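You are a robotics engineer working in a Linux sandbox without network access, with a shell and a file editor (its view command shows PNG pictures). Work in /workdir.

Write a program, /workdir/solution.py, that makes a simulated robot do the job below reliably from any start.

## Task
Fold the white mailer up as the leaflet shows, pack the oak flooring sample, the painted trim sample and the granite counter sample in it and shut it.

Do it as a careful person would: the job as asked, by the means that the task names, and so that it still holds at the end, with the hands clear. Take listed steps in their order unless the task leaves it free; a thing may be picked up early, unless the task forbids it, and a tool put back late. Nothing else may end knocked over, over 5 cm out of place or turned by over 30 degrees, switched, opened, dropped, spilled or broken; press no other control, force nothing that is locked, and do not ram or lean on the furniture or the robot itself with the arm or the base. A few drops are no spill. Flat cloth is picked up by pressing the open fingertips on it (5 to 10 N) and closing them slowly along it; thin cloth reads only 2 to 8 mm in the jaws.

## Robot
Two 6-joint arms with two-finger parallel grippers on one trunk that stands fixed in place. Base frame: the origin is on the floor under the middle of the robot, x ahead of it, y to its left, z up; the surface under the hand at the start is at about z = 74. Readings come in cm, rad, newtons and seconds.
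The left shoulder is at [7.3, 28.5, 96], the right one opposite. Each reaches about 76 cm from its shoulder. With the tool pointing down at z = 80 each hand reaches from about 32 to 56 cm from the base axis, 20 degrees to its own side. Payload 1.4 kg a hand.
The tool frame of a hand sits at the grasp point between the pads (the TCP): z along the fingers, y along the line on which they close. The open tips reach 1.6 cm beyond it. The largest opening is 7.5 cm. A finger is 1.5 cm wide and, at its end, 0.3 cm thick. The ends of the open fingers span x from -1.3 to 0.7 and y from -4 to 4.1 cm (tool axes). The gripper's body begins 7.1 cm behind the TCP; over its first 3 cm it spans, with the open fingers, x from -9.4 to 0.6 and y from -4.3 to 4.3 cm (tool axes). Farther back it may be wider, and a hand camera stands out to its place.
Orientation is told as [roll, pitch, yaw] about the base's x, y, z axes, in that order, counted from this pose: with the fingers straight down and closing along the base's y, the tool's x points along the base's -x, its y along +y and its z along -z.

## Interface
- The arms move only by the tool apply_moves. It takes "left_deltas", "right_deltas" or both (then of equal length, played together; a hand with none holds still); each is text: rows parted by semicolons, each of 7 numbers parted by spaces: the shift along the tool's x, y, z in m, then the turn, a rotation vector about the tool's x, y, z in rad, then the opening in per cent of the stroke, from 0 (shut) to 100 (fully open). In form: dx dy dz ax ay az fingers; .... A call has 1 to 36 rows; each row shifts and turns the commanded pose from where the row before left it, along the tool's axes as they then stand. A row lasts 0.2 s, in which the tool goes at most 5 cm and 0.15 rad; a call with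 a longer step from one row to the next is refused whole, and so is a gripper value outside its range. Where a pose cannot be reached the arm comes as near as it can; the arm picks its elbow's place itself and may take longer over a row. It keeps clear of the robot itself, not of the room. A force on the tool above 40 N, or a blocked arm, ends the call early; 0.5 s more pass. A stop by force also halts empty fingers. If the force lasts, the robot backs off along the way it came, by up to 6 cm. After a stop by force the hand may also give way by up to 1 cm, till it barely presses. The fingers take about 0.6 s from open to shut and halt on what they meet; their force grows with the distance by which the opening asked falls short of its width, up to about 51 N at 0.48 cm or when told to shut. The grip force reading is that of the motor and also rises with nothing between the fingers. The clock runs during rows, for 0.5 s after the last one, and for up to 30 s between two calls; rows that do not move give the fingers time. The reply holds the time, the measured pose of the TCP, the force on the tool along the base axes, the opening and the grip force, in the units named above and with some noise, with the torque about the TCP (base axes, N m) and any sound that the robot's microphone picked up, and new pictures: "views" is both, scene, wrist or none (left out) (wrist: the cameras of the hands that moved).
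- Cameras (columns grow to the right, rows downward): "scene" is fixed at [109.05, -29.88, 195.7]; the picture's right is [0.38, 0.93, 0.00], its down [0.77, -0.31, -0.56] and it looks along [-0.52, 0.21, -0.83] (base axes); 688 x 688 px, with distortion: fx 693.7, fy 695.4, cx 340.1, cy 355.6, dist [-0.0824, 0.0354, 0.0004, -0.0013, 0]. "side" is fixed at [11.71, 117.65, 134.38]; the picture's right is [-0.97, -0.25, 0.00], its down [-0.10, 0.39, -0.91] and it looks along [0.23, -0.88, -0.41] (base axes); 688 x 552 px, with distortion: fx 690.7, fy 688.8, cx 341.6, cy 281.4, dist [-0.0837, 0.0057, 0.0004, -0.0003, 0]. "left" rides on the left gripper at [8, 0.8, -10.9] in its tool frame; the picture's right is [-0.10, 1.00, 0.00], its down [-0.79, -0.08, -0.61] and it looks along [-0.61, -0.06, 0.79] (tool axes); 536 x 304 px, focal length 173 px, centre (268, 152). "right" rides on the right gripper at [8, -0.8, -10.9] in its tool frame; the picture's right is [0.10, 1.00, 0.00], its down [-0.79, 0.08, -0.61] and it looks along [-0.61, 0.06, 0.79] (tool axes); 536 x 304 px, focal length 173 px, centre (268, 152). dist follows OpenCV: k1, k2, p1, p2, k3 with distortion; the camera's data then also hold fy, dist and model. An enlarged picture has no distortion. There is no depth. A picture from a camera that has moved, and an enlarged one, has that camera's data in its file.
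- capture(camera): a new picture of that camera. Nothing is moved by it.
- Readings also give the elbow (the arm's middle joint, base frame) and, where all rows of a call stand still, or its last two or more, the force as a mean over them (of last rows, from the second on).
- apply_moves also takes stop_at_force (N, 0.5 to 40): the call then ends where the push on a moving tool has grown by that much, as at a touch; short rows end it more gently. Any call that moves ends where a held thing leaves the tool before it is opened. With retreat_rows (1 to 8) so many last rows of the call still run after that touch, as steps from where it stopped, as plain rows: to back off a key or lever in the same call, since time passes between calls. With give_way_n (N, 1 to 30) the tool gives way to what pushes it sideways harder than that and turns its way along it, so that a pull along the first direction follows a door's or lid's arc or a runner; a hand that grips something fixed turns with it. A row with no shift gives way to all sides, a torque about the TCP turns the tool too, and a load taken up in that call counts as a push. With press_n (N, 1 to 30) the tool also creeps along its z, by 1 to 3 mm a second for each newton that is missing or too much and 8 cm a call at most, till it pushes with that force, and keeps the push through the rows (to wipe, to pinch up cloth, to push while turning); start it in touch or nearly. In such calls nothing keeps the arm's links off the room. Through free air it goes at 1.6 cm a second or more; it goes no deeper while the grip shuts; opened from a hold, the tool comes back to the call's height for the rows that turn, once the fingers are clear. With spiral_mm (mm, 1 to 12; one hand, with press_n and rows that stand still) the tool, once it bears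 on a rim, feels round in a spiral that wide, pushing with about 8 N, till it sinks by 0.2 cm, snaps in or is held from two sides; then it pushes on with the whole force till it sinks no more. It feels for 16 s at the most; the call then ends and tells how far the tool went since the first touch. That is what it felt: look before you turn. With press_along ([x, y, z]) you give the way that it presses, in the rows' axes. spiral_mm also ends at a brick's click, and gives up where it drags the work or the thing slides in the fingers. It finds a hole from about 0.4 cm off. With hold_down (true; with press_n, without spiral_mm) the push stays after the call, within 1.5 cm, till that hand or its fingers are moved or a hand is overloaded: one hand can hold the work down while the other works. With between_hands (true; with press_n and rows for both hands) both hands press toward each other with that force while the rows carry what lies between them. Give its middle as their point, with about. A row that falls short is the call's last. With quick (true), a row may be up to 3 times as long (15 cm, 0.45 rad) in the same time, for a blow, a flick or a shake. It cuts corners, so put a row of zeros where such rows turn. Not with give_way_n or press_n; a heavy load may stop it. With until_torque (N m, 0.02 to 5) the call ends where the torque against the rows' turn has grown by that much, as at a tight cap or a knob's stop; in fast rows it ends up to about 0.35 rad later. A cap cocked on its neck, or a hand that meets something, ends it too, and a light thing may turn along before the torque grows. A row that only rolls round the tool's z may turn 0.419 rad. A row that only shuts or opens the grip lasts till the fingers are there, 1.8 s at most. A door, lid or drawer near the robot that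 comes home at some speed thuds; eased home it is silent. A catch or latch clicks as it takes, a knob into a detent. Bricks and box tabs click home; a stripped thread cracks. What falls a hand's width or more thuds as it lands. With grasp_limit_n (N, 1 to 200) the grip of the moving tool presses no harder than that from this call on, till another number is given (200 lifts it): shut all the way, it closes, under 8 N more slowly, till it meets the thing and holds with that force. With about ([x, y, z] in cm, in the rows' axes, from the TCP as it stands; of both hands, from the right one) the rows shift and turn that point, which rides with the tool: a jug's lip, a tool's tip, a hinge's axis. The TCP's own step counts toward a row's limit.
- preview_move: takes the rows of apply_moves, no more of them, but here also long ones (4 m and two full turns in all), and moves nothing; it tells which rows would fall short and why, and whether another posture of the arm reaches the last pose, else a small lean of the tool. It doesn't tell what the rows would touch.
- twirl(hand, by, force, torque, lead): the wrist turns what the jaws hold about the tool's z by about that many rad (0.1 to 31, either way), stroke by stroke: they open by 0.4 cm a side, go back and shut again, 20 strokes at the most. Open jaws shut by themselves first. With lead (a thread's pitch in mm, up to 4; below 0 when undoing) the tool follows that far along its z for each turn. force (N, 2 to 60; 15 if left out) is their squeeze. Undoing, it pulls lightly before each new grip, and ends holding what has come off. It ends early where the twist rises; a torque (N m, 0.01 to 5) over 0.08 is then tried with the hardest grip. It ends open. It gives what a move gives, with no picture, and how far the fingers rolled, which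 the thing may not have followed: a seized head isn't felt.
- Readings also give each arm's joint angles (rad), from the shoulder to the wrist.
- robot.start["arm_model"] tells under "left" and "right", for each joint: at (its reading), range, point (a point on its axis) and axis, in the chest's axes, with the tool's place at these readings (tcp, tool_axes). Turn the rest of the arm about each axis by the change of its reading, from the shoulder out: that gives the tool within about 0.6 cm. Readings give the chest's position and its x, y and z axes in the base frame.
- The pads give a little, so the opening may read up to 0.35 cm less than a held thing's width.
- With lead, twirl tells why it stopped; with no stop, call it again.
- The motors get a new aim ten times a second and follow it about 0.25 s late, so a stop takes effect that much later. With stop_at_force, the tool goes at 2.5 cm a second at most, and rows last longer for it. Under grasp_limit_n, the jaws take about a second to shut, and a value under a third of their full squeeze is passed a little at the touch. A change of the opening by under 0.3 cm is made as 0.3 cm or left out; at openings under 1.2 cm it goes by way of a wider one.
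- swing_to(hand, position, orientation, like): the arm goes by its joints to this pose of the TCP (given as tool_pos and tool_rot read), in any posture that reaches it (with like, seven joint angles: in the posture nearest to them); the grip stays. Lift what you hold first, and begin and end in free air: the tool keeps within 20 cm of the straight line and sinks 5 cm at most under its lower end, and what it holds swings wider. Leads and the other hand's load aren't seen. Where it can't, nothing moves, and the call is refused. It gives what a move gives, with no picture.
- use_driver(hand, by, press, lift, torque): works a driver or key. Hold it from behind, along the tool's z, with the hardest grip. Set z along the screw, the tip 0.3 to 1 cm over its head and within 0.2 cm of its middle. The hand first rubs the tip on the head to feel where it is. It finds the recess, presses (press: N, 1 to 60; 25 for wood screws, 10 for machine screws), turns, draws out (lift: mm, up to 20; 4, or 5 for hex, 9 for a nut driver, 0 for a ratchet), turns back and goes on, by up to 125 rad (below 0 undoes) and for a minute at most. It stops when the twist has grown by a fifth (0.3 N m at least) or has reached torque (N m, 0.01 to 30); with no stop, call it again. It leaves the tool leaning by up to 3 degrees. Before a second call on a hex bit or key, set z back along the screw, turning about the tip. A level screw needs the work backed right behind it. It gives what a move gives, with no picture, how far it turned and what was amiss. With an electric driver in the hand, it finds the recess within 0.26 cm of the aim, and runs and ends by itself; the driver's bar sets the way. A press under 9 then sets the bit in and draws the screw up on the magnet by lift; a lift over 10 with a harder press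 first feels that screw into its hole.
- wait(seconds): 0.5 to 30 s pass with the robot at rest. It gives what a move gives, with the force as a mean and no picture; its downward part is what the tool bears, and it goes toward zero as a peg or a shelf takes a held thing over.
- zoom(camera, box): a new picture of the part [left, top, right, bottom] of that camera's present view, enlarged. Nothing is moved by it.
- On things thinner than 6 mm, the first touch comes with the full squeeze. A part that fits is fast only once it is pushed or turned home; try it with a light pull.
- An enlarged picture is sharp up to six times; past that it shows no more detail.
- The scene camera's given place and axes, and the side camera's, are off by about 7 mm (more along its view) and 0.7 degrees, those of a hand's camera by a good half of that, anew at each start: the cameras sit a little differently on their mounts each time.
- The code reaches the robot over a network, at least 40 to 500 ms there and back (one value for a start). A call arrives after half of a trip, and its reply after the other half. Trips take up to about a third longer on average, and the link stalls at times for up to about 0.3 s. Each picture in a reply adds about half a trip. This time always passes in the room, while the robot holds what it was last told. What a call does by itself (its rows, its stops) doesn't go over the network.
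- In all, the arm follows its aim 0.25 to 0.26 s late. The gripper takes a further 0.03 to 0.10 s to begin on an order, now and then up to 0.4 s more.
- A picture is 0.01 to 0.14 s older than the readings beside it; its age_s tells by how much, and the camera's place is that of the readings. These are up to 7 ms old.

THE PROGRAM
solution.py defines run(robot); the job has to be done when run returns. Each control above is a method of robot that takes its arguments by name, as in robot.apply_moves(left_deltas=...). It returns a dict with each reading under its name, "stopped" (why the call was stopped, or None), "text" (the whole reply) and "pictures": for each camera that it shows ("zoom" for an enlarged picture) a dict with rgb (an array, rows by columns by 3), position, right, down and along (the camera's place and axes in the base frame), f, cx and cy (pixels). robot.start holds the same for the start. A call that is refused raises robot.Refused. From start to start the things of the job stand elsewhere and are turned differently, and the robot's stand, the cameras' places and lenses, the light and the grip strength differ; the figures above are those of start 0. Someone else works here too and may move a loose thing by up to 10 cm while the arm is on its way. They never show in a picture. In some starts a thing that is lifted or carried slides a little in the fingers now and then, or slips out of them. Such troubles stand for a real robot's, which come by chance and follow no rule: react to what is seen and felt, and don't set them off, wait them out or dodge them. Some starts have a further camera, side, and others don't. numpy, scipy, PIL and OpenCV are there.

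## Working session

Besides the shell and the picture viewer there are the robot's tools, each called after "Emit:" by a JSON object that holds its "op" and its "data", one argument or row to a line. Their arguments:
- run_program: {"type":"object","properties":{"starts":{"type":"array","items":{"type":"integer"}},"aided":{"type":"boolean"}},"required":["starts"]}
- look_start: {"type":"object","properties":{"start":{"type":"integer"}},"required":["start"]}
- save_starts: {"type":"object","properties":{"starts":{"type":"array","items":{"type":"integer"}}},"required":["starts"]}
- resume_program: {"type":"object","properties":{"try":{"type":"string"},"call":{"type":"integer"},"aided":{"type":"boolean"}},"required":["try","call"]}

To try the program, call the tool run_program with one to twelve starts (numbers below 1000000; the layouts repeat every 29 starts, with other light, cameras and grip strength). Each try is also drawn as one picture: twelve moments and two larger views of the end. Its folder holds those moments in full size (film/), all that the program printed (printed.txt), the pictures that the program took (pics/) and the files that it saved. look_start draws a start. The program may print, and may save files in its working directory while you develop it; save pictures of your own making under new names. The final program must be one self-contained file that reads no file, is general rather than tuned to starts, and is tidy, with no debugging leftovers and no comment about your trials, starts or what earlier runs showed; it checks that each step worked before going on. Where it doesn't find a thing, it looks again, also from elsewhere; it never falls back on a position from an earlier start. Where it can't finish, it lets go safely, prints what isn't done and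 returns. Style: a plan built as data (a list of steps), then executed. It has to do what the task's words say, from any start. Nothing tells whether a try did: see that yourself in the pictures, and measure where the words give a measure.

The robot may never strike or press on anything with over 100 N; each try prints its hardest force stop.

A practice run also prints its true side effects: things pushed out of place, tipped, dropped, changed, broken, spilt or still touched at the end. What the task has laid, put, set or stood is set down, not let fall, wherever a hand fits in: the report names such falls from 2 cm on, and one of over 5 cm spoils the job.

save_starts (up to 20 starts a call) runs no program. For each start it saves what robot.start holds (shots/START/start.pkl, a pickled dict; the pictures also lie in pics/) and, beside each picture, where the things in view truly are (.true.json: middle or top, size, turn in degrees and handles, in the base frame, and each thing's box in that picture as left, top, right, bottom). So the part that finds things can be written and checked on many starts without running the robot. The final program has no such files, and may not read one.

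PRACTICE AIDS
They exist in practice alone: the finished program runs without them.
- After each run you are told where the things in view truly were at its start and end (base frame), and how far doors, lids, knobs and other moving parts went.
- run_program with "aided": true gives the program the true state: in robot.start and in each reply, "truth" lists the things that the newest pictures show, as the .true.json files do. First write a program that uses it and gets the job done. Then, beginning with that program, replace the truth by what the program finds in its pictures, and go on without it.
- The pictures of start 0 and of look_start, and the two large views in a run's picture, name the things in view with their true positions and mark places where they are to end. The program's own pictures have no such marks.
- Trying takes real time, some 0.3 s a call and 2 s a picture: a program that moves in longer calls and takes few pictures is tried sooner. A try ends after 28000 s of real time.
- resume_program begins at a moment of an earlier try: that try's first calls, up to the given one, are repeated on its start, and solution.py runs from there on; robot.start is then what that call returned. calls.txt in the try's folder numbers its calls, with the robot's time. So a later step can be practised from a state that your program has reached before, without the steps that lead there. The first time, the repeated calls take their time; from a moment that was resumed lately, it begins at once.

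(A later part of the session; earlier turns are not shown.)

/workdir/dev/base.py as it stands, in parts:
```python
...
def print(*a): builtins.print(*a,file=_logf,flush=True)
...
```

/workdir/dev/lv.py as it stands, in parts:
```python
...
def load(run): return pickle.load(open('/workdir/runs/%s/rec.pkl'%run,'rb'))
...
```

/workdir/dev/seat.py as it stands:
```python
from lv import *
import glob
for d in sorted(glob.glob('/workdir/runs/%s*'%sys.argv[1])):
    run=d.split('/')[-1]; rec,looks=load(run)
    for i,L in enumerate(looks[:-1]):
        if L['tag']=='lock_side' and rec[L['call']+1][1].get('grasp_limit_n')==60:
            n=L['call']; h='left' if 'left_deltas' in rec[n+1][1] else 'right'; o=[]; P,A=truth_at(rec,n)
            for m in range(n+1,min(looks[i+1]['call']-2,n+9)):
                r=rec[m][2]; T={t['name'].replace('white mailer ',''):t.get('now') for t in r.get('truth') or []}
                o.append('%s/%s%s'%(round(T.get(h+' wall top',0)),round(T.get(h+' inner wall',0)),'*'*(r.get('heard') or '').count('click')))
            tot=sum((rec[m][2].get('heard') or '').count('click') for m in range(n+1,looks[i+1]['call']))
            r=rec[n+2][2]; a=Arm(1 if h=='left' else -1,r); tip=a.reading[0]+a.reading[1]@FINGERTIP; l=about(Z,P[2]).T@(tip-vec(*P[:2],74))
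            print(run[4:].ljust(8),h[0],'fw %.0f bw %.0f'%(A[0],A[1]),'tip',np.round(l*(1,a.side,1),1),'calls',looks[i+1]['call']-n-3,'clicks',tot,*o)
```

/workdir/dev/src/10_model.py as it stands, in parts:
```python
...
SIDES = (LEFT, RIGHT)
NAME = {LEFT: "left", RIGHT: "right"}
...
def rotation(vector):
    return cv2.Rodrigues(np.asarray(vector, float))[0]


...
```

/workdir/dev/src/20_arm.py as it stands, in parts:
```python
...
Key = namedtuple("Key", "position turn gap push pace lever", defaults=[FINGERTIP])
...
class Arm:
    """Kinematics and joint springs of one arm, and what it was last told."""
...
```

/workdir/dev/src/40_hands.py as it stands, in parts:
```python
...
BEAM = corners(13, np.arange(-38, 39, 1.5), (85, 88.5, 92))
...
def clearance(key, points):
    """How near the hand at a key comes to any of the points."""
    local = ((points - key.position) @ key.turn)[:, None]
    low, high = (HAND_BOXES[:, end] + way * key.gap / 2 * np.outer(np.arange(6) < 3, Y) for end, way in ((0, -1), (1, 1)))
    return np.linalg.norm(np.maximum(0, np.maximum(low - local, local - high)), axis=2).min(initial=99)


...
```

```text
truly, parts that move: white mailer left front ear turns from 90 (shut) to 0 (open) degrees: -0 at the start, -70.6 to 89.8 on the way, 89.5 at the end; white mailer front wall turns from 90 (shut) to 0 (open) degrees: -0 at the start, -0 to 159 on the way, 89.3 at the end; white mailer left outer wall turns from 90 (shut) to 0 (open) degrees: -0 at the start, -0 to 90.2 on the way, 89.6 at the end; white mailer right front ear turns from 90 (shut) to 0 (open) degrees: -0 at the start, -70.6 to 90 on the way, 89.5 at the end; white mailer left wall top turns from 90 (shut) to 0 (open) degrees: 0 at the start, 0 to 90.6 on the way, 89.5 at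 the end; white mailer left inner wall turns from 90 (shut) to 0 (open) degrees: 0 at the start, 0 to 111.5 on the way, 89.9 at the end; white mailer right outer wall turns from 90 (shut) to 0 (open) degrees: -0 at the start, -11.5 to 90.3 on the way, 89.6 at the end; white mailer left back ear turns from 90 (shut) to 0 (open) degrees: 0 at the start, 0 to 92 on the way, 89.5 at the end
The mailer is folded, packed and shut.

start 39: the program ran to its end; ended at 520 s after 366 calls; force stops 0; side effects: none; picture: runs/043_start39/film.png
truly, at the start (base frame, cm): white mailer middle [38.4, -13.7, 74.1], turned -88.0 degrees; oak flooring sample middle [52.5, 15.6, 74.8], turned -79.0 degrees; white mailer inside top [38.8, -13.7, 74.3], turned -88.0 degrees; painted trim sample middle [54.6, -34.8, 74.8], turned -42.0 degrees; granite counter sample middle [47.5, -46.1, 74.8], turned 2.0 degrees; white mailer right wall top middle [38.9, -30.5, 74.1], turned to 0.0 degrees (shut 90.0, open 0.0); white mailer left front ear middle [29.3, -2.6, 74.1], turned to -0.0 degrees (shut 90.0, open 0.0); white mailer right outer wall middle [38.8, -26.6, 74.1], turned to -0.0 degrees (shut 90.0, open 0.0); white mailer right inner wall middle [39.0, -34.3, 74.1], turned to 0.0 degrees (shut 90.0, open 0.0); white mailer right front ear middle [30.0, -25.3, 74.1], turned to -0.0 degrees (shut 90.0, open 0.0); white mailer left outer wall middle [38.0, -0.8, 74.1], turned to -0.0 degrees (shut 90.0, open 0.0); white mailer left wall top middle [37.9, 3.1, 74.1], turned to 0.0 degrees (shut 90.0, open 0.0); white mailer right back ear middle [47.6, -24.8, 74.1], turned to 0.0 degrees (shut 90.0, open 0.0); white mailer left inner wall middle [37.8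, 6.9, 74.1], turned to 0.0 degrees (shut 90.0, open 0.0); white mailer front wall middle [29.5, -14.0, 74.1], turned to 0.0 degrees (shut 90.0, open 0.0); white mailer back wall middle [47.4, -13.4, 74.1], turned to -0.0 degrees (shut 90.0, open 0.0)
truly, at the end (base frame, cm): white mailer middle [37.3, 0.5, 74.1], turned -88.0 degrees; oak flooring sample middle [38.3, 1.1, 75.1], turned 90.0 degrees; white mailer inside top [37.7, 0.5, 74.3], turned -88.0 degrees; painted trim sample middle [37.8, 0.0, 76.7], turned 90.0 degrees; granite counter sample middle [37.9, -0.2, 78.3], turned 93.0 degrees; white mailer left wall top middle [37.1, 9.5, 81.3], turned to 85.8 degrees (shut 90.0, open 0.0); white mailer right wall top middle [37.6, -8.5, 81.3], turned to 84.1 degrees (shut 90.0, open 0.0); white mailer left front ear middle [34.0, 9.4, 77.6], turned to 89.5 degrees (shut 90.0, open 0.0); white mailer right front ear middle [34.6, -8.6, 77.6], turned to 89.5 degrees (shut 90.0, open 0.0); white mailer left outer wall middle [37.1, 9.9, 77.7], turned to 89.6 degrees (shut 90.0, open 0.0); white mailer right outer wall middle [37.6, -8.8, 77.7], turned to 89.6 degrees (shut 90.0, open 0.0); white mailer left inner wall middle [37.1, 9.2, 77.8], turned to 93.6 degrees (shut 90.0, open 0.0); white mailer right inner wall middle [37.6, -8.1, 77.8], turned to 95.3 degrees (shut 90.0, open 0.0); white mailer left lid wing middle [37.3, 8.5, 78.4], turned to 94.3 degrees (shut 90.0, open 0.0); white mailer right lid wing middle [37.8, -7.5, 78.4], turned to 92.9 degrees (shut 90.0, open 0.0); white mailer left back ear middle [40.0, 9.6, 77.5], turned to 89.5 degrees (shut 90.0, open 0.0)
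truly, parts that move: white mailer right wall top turns from 90 (shut) to 0 (open) degrees: 0 at the start, 0 to 85.4 on the way, 84.1 at the end; white mailer left front ear turns from 90 (shut) to 0 (open) degrees: -0 at the start, -71.9 to 90 on the way, 89.5 at the end; white mailer right outer wall turns from 90 (shut) to 0 (open) degrees: -0 at the start, -1.7 to 90.4 on the way, 89.6 at the end; white mailer right inner wall turns from 90 (shut) to 0 (open) degrees: 0 at the start, 0 to 132.5 on the way, 95.3 at the end; white mailer right front ear turns from 90 (shut) to 0 (open) degrees: -0 at the start, -71.9 to 90 on the way, 89.5 at the end; white mailer left outer wall turns from 90 (shut) to 0 (open) degrees: -0 at the start, -0 to 90.4 on the way, 89.6 at the end; white mailer left wall top turns from 90 (shut) to 0 (open) degrees: 0 at the start, 0 to 87 on the way, 85.8 at the end; white mailer right back ear turns from 90 (shut) to 0 (open) degrees: 0 at the start, 0 to 92.1 on the way, 89.5 at the end
The mailer is folded, packed and shut.
```

```bash
cd /workdir/dev; for s in 12 22 20 19 24 27 57 29 30 32 34 39; do echo "== $s"; grep -E "TROUBLE|LOST|NONE|tilt|     call" ../runs/043_start$s/log.txt | grep -v "held thing left" | cut -c1-250 | head -14; done; python3 seat.py 043
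```

```text
== 12
     call 199 heard: click, click
     call 223 heard: click, click
== 22
     call 202 heard: click, click
     call 230 heard: click, click
== 20
     call 210 heard: click, click
     call 234 heard: click, click
== 19
     find grani NONE d [-8.7 46.8 77. ]
     find grani NONE d [ 35.9 -24.8 -54.2]
  TROUBLE the granite counter sample is out of reach @ make_room>shift>nudge>best_stroke call 46 | l tip [-31.2  22.6  24.1] gap 7.50 F [0.2 0.3 0.1] | r tip [13.7 23.8  7.3] gap 7.50 F [-0.6  1.  -1.2]
  TROUBLE the granite counter sample is out of reach @ make_room>shift>nudge>best_stroke call 50 | l tip [-31.2  22.7  24.1] gap 7.50 F [ 0.   0.9 -0.2] | r tip [13.2 26.7 16. ] gap 7.50 F [ 1.3 -2.7 -1.6]
  TROUBLE the granite counter sample is out of reach @ make_room>shift>nudge>best_stroke call 54 | l tip [-31.2  22.7  24. ] gap 7.50 F [-0.9 -0.2  0.5] | r tip [12.3 29.  24.8] gap 7.50 F [-0.4  1.5 -3.7]
  TROUBLE the granite counter sample is out of reach @ make_room>shift>nudge>best_stroke call 57 | l tip [-31.2  22.7  24. ] gap 7.50 F [-0.9 -0.2  0.5] | r tip [12.3 29.  24.8] gap 7.50 F [-0.4  1.5 -3.7]
  TROUBLE the granite counter sample is out of reach @ make_room>shift>nudge>best_stroke call 60 | l tip [-31.2  22.7  24. ] gap 7.50 F [-0.9 -0.2  0.5] | r tip [12.4 29.1 24.8] gap 7.50 F [-0.4  1.5 -3.7]
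== 24
     call 173 heard: click, click
     call 197 right hand out of reach, approached as far as the arm can: row 6 (row 6: the arm would meet the robot's body; short by 0.3 cm and 0.017 rad)
  TROUBLE the right hand fell short @ lock_side>seat_side>move>move call 197 | l tip [2.4 9.2 2.4] gap 0.88 F [-0.3 -0.1  9.2] | r tip [ 1.7 10.   1.7] gap 0.90 F [-0.1  2.5 29.6]
     call 198 right hand out of reach, approached as far as the arm can: row 1 (row 1: the arm would meet the robot's body; short by 0.8 cm and 0.035 rad)
     call 218 heard: click, click
== 27
     call 189 heard: click, click
     call 213 heard: click, click
  TROUBLE the oak flooring sample is not in the jaws @ pack>lay_in>grasp>check_load call 228 | l tip [12.2 38.2  0.4] gap 0.00 F [-0.4  0.7  2.4] | r tip [-12.   36.4  16.2] gap 7.46 F [ 0.5 -0.9 -0.2]
== 57
     call 190 heard: click, click
     call 219 heard: click, click
== 29
     call 194 heard: click, click
     call 218 right hand out of reach, approached as far as the arm can: row 6 (row 6: the arm would meet the robot's body; short by 2.4 cm and 0.07 rad)
  TROUBLE the right hand fell short @ lock_side>seat_side>move>move call 218 | l tip [1.8 9.3 2.3] gap 0.90 F [-0.3  0.1 11.7] | r tip [1.5 9.2 2.1] gap 0.92 F [-1.   0.5 24.1]
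     call 219 right hand out of reach, approached as far as the arm can: row 1 (row 1: the arm would meet the robot's body; short by 3.0 cm and 0.035 rad)
     call 220 right hand out of reach, approached as far as the arm can: row 1 (row 1: the arm would meet the robot's body; short by 0.6 cm and 0.087 rad)
     call 240 right hand out of reach, approached as far as the arm can: row 6 (row 6: the arm would meet the robot's body; short by 2.0 cm and 0.07 rad)|heard: click, click
  TROUBLE the right hand fell short @ lock_side>seat_side>move>move call 240 | l tip [1.8 9.3 2.3] gap 0.90 F [ 0.3  0.9 13.6] | r tip [1.1 9.5 1.9] gap 0.94 F [-2.7 -0.2 25.7]
     call 243 right hand out of reach, approached as far as the arm can: row 1 (row 1: the arm would meet the robot's body; short by 2.8 cm and 0.035 rad)
  TROUBLE the right hand fell short @ back_off>let_go>move>move call 243 | l tip [-3.5  8.6 17.7] gap 5.51 F [ 0.5  0.1 -0.4] | r tip [1.2 9.5 1.9] gap 0.94 F [-1.9 -0.2 25.5]
     call 245 right hand out of reach, approached as far as the arm can: row 1 (row 1: the arm would meet the robot's body; short by 0.7 cm and 0.105 rad)
== 30
     call 229 heard: click, click
     call 257 heard: click, click
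     call 325 the right forearm leant on something, up to 4 N
== 32
     call 211 heard: click, click
     call 239 heard: click, click
== 34
  TROUBLE the front wall stays down @ stand_front_wall>crease_front_wall call 89 | l tip [-5.2 38.1 16.1] gap 7.50 F [ 0.5 -0.5  0.1] | r tip [ 1.5 24.   6.7] gap 3.01 F [-4.7  2.3  0.4]
     call 197 heard: click, click
     call 221 heard: click, click
== 39
     call 190 heard: click, click
     call 218 heard: click, click
start12  l fw 90 bw 91 tip [2.  8.2 2.9] calls 9 clicks 2 40/123 57/123 65/115 72/103 72/102 69/111 79/101 90/90**
start12  r fw 90 bw 89 tip [2.1 7.9 3. ] calls 4 clicks 2 98/64 73/107 88/92** 90/90
start20  l fw 90 bw 90 tip [2.1 8.8 2.3] calls 8 clicks 2 31/132 57/122 67/113 72/102 73/93 69/111 80/100** 86/94
start20  r fw 90 bw 90 tip [2.2 9.  2.1] calls 4 clicks 2 32/130 57/122 81/99** 90/90
start22  l fw 90 bw 90 tip [2.2 8.8 2.3] calls 8 clicks 2 38/125 57/122 64/116 73/100 74/92 69/111 81/99** 88/92
start22  r fw 90 bw 89 tip [2.7 7.7 3.5] calls 8 clicks 2 99/62 90/74 91/74 91/74 92/72 74/106 90/91** 90/90
start24  l fw 90 bw 89 tip [2.7 8.7 2.4] calls 4 clicks 2 99/61 71/109 90/90** 91/89
start24  r fw 90 bw 89 tip [2.2 9.7 1.3] calls 5 clicks 0 27/133 57/122 67/113 68/112 39/71
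start24  r fw 90 bw 89 tip [1.8 9.6 1.1] calls 4 clicks 2 72/93 76/105 90/90** 91/90
start27  l fw 90 bw 89 tip [2.2 9.4 1.6] calls 5 clicks 2 36/127 57/122 72/108 90/90** 91/90
start27  r fw 90 bw 89 tip [2.  7.8 3.4] calls 4 clicks 2 98/64 73/107 91/90** 91/89
start29  l fw 90 bw 91 tip [ 2.6 10.1  1.8] calls 13 clicks 2 35/127 57/122 63/117 71/104 71/105 69/111 70/110 73/99
start29  r fw 90 bw 88 tip [1.9 9.3 1.9] calls 6 clicks 0 36/128 57/122 72/108 74/106 76/104 71/108
start30  l fw 90 bw 90 tip [2.2 8.4 2.7] calls 9 clicks 2 28/133 57/122 63/116 71/105 70/105 69/111 75/105 90/90**
start30  r fw 90 bw 88 tip [1.8 7.9 3.1] calls 8 clicks 2 40/123 57/122 66/113 74/98 74/98 74/107 80/100** 87/94
start32  l fw 90 bw 90 tip [2.1 8.8 2.3] calls 8 clicks 2 36/128 57/122 69/111 76/95 74/93 68/112 80/100** 86/94
start32  r fw 90 bw 90 tip [1.7 8.2 2.9] calls 8 clicks 2 28/133 57/122 63/117 71/105 71/105 69/111 80/100** 86/95
start34  l fw 90 bw 91 tip [2.  7.9 3. ] calls 4 clicks 2 75/91 69/112 80/100** 90/91
start34  r fw 90 bw 89 tip [1.8 8.5 2.5] calls 4 clicks 2 77/88 76/104 88/93** 90/90
start39  l fw 90 bw 90 tip [2.2 9.  2.4] calls 8 clicks 2 30/131 57/122 64/116 72/101 73/101 75/106 82/98** 87/94
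start39  r fw 88 bw 88 tip [2. 8. 3.] calls 8 clicks 2 29/132 58/122 68/112 73/100 74/92 74/106 81/99** 85/95
start57  l fw 90 bw 90 tip [2.4 7.6 3.4] calls 8 clicks 2 99/62 75/95 77/94 77/94 77/93 69/111 84/96** 90/90
start57  r fw 90 bw 89 tip [2.5 9.4 1.9] calls 9 clicks 2 32/130 57/123 67/113 72/102 72/102 69/111 73/107 90/90**
```

```bash
cd /workdir/dev; cat > told.py <<'E'
"""told.py RUNS : clearance of commanded poses to the beam, per call (dead reckoning from the recorded deltas)"""
from lv import *
def told_rows(run):
    rec,looks=load(run); out=[]
    T={s:Arm(s,rec[0][2]).told for s in SIDES}
    for n,(name,kw,r) in enumerate(rec):
        if name!='apply_moves': continue
        for s in SIDES:
            d=kw.get(NAME[s]+'_deltas')
            if not d: continue
            p,R=T[s]; rows=[]
            for row in d.split(';'):
                v=np.array(row.split(),float); p=p+R@v[:3]*100; R=R@rotation(v[3:6]); rows.append(Key(p,R,v[6]*.075,0,0))
            T[s]=(p,R); out.append((n,s,rows,r))
        if r['stopped']:
            for s in SIDES: T[s]=Arm(s,r).reading
        if 'out of reach' in r['text']: break
    return out
if __name__=='__main__':
  for run in sys.argv[1:]:
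    run=run.split('/')[-1]; L=[]
    for n,s,rows,r in told_rows(run):
        c=[clearance(k,BEAM) for k in rows]; L.append((round(min(c),1),n,NAME[s][0],int(np.argmin(c))+1,'REF' if 'out of reach' in r['text'] else '', np.round(c,1) if 'out of reach' in r['text'] else ''))
    print(run,*[tuple(map(str,x)) for x in sorted(L,key=lambda x:x[0])[:4]])
E
python3 told.py ../runs/043_start*; grep -E "^== (raise|roll|stand the box)|lock_side|carry" ../runs/043_start29/log.txt | cut -c1-150;  grep -E "lock_side " ../runs/043_start{24,12,30,27}/log.txt | cut -c1-120
```

```text
043_start12 ('5.0', '334', 'r', '12', '', '') ('5.0', '338', 'r', '13', '', '') ('5.2', '330', 'r', '8', '', '') ('5.3', '334', 'l', '9', '', '')
043_start19 ('12.8', '47', 'r', '5', '', '') ('12.9', '43', 'r', '2', '', '') ('13.1', '51', 'r', '1', '', '') ('13.3', '42', 'r', '3', '', '')
043_start20 ('5.3', '346', 'r', '9', '', '') ('5.3', '350', 'r', '10', '', '') ('5.4', '342', 'r', '8', '', '') ('5.4', '354', 'r', '10', '', '')
043_start22 ('4.8', '341', 'r', '12', '', '') ('4.9', '337', 'r', '8', '', '') ('5.6', '345', 'r', '1', '', '') ('6.0', '341', 'l', '9', '', '')
043_start24 ('5.8', '187', 'r', '12', '', '') ('6.9', '197', 'r', '6', 'REF', '[9.1 9.1 8.4 7.8 7.3 6.9 6.9 6.9 6.9 6.9 6.9 6.9]') ('7.1', '85', 'r', '13', '', '') ('7.2', '191', 'r', '1', '', '')
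043_start27 ('5.0', '340', 'r', '12', '', '') ('5.3', '336', 'r', '8', '', '') ('5.6', '340', 'l', '17', '', '') ('5.6', '344', 'l', '18', '', '')
043_start29 ('4.2', '26', 'l', '5', '', '') ('4.8', '22', 'l', '11', '', '') ('4.9', '175', 'l', '12', '', '') ('5.6', '9', 'r', '10', '', '')
043_start30 ('5.0', '65', 'l', '5', '', '') ('5.0', '301', 'r', '3', '', '') ('5.0', '305', 'r', '3', '', '') ('5.0', '308', 'r', '6', '', '')
043_start32 ('4.9', '369', 'r', '12', '', '') ('4.9', '373', 'r', '10', '', '') ('5.2', '365', 'r', '9', '', '') ('5.7', '377', 'r', '1', '', '')
043_start34 ('5.0', '332', 'r', '9', '', '') ('5.3', '328', 'r', '9', '', '') ('5.8', '85', 'r', '13', '', '') ('5.8', '336', 'r', '1', '', '')
043_start39 ('4.8', '334', 'r', '12', '', '') ('4.8', '338', 'r', '13', '', '') ('5.0', '330', 'r', '8', '', '') ('5.0', '334', 'l', '9', '', '')
043_start57 ('4.7', '327', 'r', '8', '', '') ('4.8', '331', 'r', '9', '', '') ('5.3', '26', 'r', '5', '', '') ('5.3', '331', 'l', '9', '', '')
== raise the back wall call 141 t237
  L32 c160 t266 carry<raise_back_wall q0.88 [37.3 -5.1  1.4] d [ 1.3 -0.1 -0.6]
== roll the left side over and lock it call 166 t275
  L35 c174 t289 raise_side<lock_side q0.89 [37.  -5.1  2. ] d [ 1.3 -0.2 -1. ] low=25(24) lwt=16(14) rwt=22(14) riw=21
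  L36 c178 t295 raise_side<lock_side q0.84 [36.9 -5.2  2.8] d [ 1.3 -0.2 -1.2] low=91(89) lwt=26(26) liw=30(32)
  L37 c182 t299 lock_side q0.88 [36.9 -5.2  2.9] d [ 1.3 -0.2 -1.1] liw=100(99)
  L38 c198 t334 lock_side q0.88 [36.9 -5.3  2.5] d [ 1.3 -0.2 -0.5] lwt=87(90) liw=93(90)
== roll the right side over and lock it call 198 t334
  L40 c207 t352 raise_side<lock_side q0.82 [37.  -5.1  2.3] d [ 1.3  0.  -0.7] row=25(26)
  L41 c211 t357 raise_side<lock_side q0.86 [36.9 -5.1  2.3] d [ 1.2  0.  -0.7] row=88(88) rwt=31(22) riw=32(40)
  L42 c215 t362 lock_side q0.86 [37.  -5.1  2.3] d [ 1.3  0.  -0.7] rwt=25(35) riw=100(92)
  TROUBLE the right hand fell short @ lock_side>seat_side>move>move call 218 | l tip [1.8 9.3 2.3] gap 0.90 F [-0.3  0.1 11.7] | r tip [1.5 9.2 2.1] g
== roll the right side over and lock it attempt 3 call 224 t375
  L45 c233 t390 raise_side<lock_side q0.86 [37.  -5.1  2.2] d [ 1.3 -0.  -0.8] riw=133(109)
  L46 c237 t394 lock_side q0.87 [36.9 -5.1  2.1] d [ 1.2 -0.  -0.9] rwt=27(50) riw=100(85)
  TROUBLE the right hand fell short @ lock_side>seat_side>move>move call 240 | l tip [1.8 9.3 2.3] gap 0.90 F [ 0.3  0.9 13.6] | r tip [1.1 9.5 1.9] g
../runs/043_start24/log.txt:  L33 c162 t274 raise_side<lock_side q0.85 [37.6  0.4 -3.1] d [ 0.7  0.5 -0.1] low=23(22) lw
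../runs/043_start24/log.txt:  L34 c166 t280 raise_side<lock_side q0.80 [37.6  0.2 -2.9] d [0.7 0.4 0.1] low=92(90) lwt=3
../runs/043_start24/log.txt:  L35 c170 t284 lock_side q0.87 [37.6  0.  -2.8] d [0.7 0.4 0.2] lwt=26(99) liw=100(24)
../runs/043_start24/log.txt:  L36 c177 t297 lock_side q0.89 [37.6 -0.1 -2.8] d [0.7 0.5 0.2] lwt=87(91) liw=93(89)
../runs/043_start24/log.txt:  L38 c186 t315 raise_side<lock_side q0.87 [37.8 -0.4 -2.3] d [0.9 0.1 0.7] row=25(25) riw=3
../runs/043_start24/log.txt:  L39 c190 t321 raise_side<lock_side q0.83 [37.7 -0.3 -2.5] d [0.8 0.2 0.5] rfe=83(89) row=8
../runs/043_start24/log.txt:  L40 c194 t327 lock_side q0.90 [37.7 -0.3 -2.4] d [0.7 0.2 0.6] rwt=26(23) riw=100(108)
../runs/043_start24/log.txt:  L43 c211 t354 raise_side<lock_side q0.91 [37.8 -0.4 -2.5] d [ 0.9 -0.   0.5] row=83(83) rw
../runs/043_start24/log.txt:  L44 c215 t358 lock_side q0.90 [37.8 -0.4 -2.5] d [ 0.9 -0.   0.5] row=91(87) rwt=27(48) ri
../runs/043_start24/log.txt:  L45 c222 t371 lock_side q0.90 [37.9 -0.4 -2.2] d [ 0.9 -0.1  0.8] rfe=90(90) rwt=87(91) ri
../runs/043_start12/log.txt:  L37 c183 t257 raise_side<lock_side q0.84 [37.7  0.2 -0.3] d [-0.7 -0.1 -0.3] low=25(23)
../runs/043_start12/log.txt:  L38 c187 t262 raise_side<lock_side q0.80 [37.7  0.2 -0.5] d [-0.8 -0.1 -0.5] low=80(90) lw
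../runs/043_start12/log.txt:  L39 c191 t265 lock_side q0.86 [37.7 -0.1 -0.3] d [-0.8 -0.3 -0.3] low=89(90) lwt=27(38) li
../runs/043_start12/log.txt:  L40 c203 t287 lock_side q0.83 [37.7 -0.2 -0. ] d [-0.8 -0.1 -0. ] lwt=87(90) liw=93(90)
../runs/043_start12/log.txt:  L42 c212 t302 raise_side<lock_side q0.88 [37.8 -0.4 -0.2] d [-0.8 -0.3 -0.2] row=24(23)
../runs/043_start12/log.txt:  L43 c216 t307 raise_side<lock_side q0.75 [37.9 -0.4  0.2] d [-0.7 -0.3  0.2] row=77(86) rw
../runs/043_start12/log.txt:  L44 c220 t312 lock_side q0.86 [37.8 -0.2 -0. ] d [-0.8 -0.2 -0. ] row=90(90) rwt=25(76) ri
../runs/043_start12/log.txt:  L45 c227 t323 lock_side q0.85 [37.9 -0.   0.5] d [-0.8 -0.2 -0.5] rwt=87(90) riw=93(90)
../runs/043_start30/log.txt:  L41 c213 t330 raise_side<lock_side q0.88 [37.6 -0.3  0.8] d [-0.9 -0.3 -1.2] low=23(22)
../runs/043_start30/log.txt:  L42 c217 t335 raise_side<lock_side q0.83 [37.5 -0.4  0.7] d [-1.  -0.4 -1.3] lfe=83(90) lo
../runs/043_start30/log.txt:  L43 c221 t340 lock_side q0.87 [37.4 -0.6  0.9] d [-1.1 -0.5 -1.1] lwt=26(26) liw=100(102)
../runs/043_start30/log.txt:  L44 c233 t364 lock_side q0.88 [37.4 -0.7  1. ] d [-1.1 -0.5 -1. ] lfe=90(90) lwt=87(90) li
../runs/043_start30/log.txt:  L46 c242 t381 raise_side<lock_side q0.90 [37.6 -0.9  1.4] d [-1.  -0.7 -0.6] row=25(25)
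../runs/043_start30/log.txt:  L47 c246 t386 raise_side<lock_side q0.80 [37.6 -0.9  1.7] d [-1.  -0.7 -0.3] row=80(83) rw
../runs/043_start30/log.txt:  L48 c250 t390 lock_side q0.87 [37.5 -0.9  1.4] d [-1.1 -0.7 -0.6] row=90(90) rwt=25(38) ri
../runs/043_start30/log.txt:  L49 c261 t412 lock_side q0.86 [37.6 -0.8  1.6] d [-1.  -0.7 -1.4] rwt=87(87) riw=93(94)
../runs/043_start27/log.txt:  L35 c177 t255 raise_side<lock_side q0.87 [37.8 -0.2  0.3] d [-0.3 -0.9 -1.7] low=24(22) lw
../runs/043_start27/log.txt:  L36 c181 t260 raise_side<lock_side q0.69 [37.8 -0.2  0.1] d [-0.4 -0.9 -1.9] low=76(90) li
../runs/043_start27/log.txt:  L37 c185 t264 lock_side q0.86 [37.8 -0.5  0.3] d [-0.4 -1.1 -2.7] low=90(90) lwt=26(36) li
../runs/043_start27/log.txt:  L38 c193 t277 lock_side q0.86 [37.8 -0.5  0.3] d [-0.4 -1.1 -2.7] lwt=87(91) liw=93(90)
../runs/043_start27/log.txt:  L40 c202 t293 raise_side<lock_side q0.88 [37.8 -0.6  0.6] d [-0.4 -1.2 -2.4] row=25(23)
../runs/043_start27/log.txt:  L41 c206 t298 raise_side<lock_side q0.84 [37.9 -0.6  0.7] d [-0.4 -1.2 -2.3] rfe=81(89) ro
../runs/043_start27/log.txt:  L42 c210 t301 lock_side q0.86 [37.8 -0.7  0.6] d [-0.5 -1.4 -2.4] rwt=27(88) riw=100(44)
../runs/043_start27/log.txt:  L43 c217 t313 lock_side q0.88 [37.9 -0.5  1.2] d [-0.5 -1.2 -1.8] rfe=90(90) rwt=87(91) ri
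```

```bash
cd /workdir/dev; ls; wc -l src/*
```

```text
A.txt
B.txt
C.txt
a.py
b.py
base.py
blank.py
build.sh
c.py
calib.py
calls.py
cl.py
coll.py
coll2.py
coll3.py
coll4.py
coll5.py
coll6.py
d1.py
dr.py
e.py
edges.py
exp
fithand.py
fitk.py
fs.py
ft.py
full.py
hk.py
hp.py
hs.py
kin.py
l14.py
lay.py
lg.sh
lv.py
mont.py
nd.py
oh.py
pk.py
pre.py
r1.py
rectall.py
rectbase.py
rest.py
resume.py
rho.py
sag.py
sag2.py
seat.py
seat2.py
seat3.py
sim.py
src
st
static.py
t.py
tk.py
told.py
top.py
v.py
vlib.py
w.py
  124 src/10_model.py
  200 src/20_arm.py
  228 src/25_view.py
  275 src/30_eyes.py
  211 src/40_hands.py
  268 src/45_samples.py
  494 src/50_steps.py
   47 src/60_plan.py
 1847 total
```

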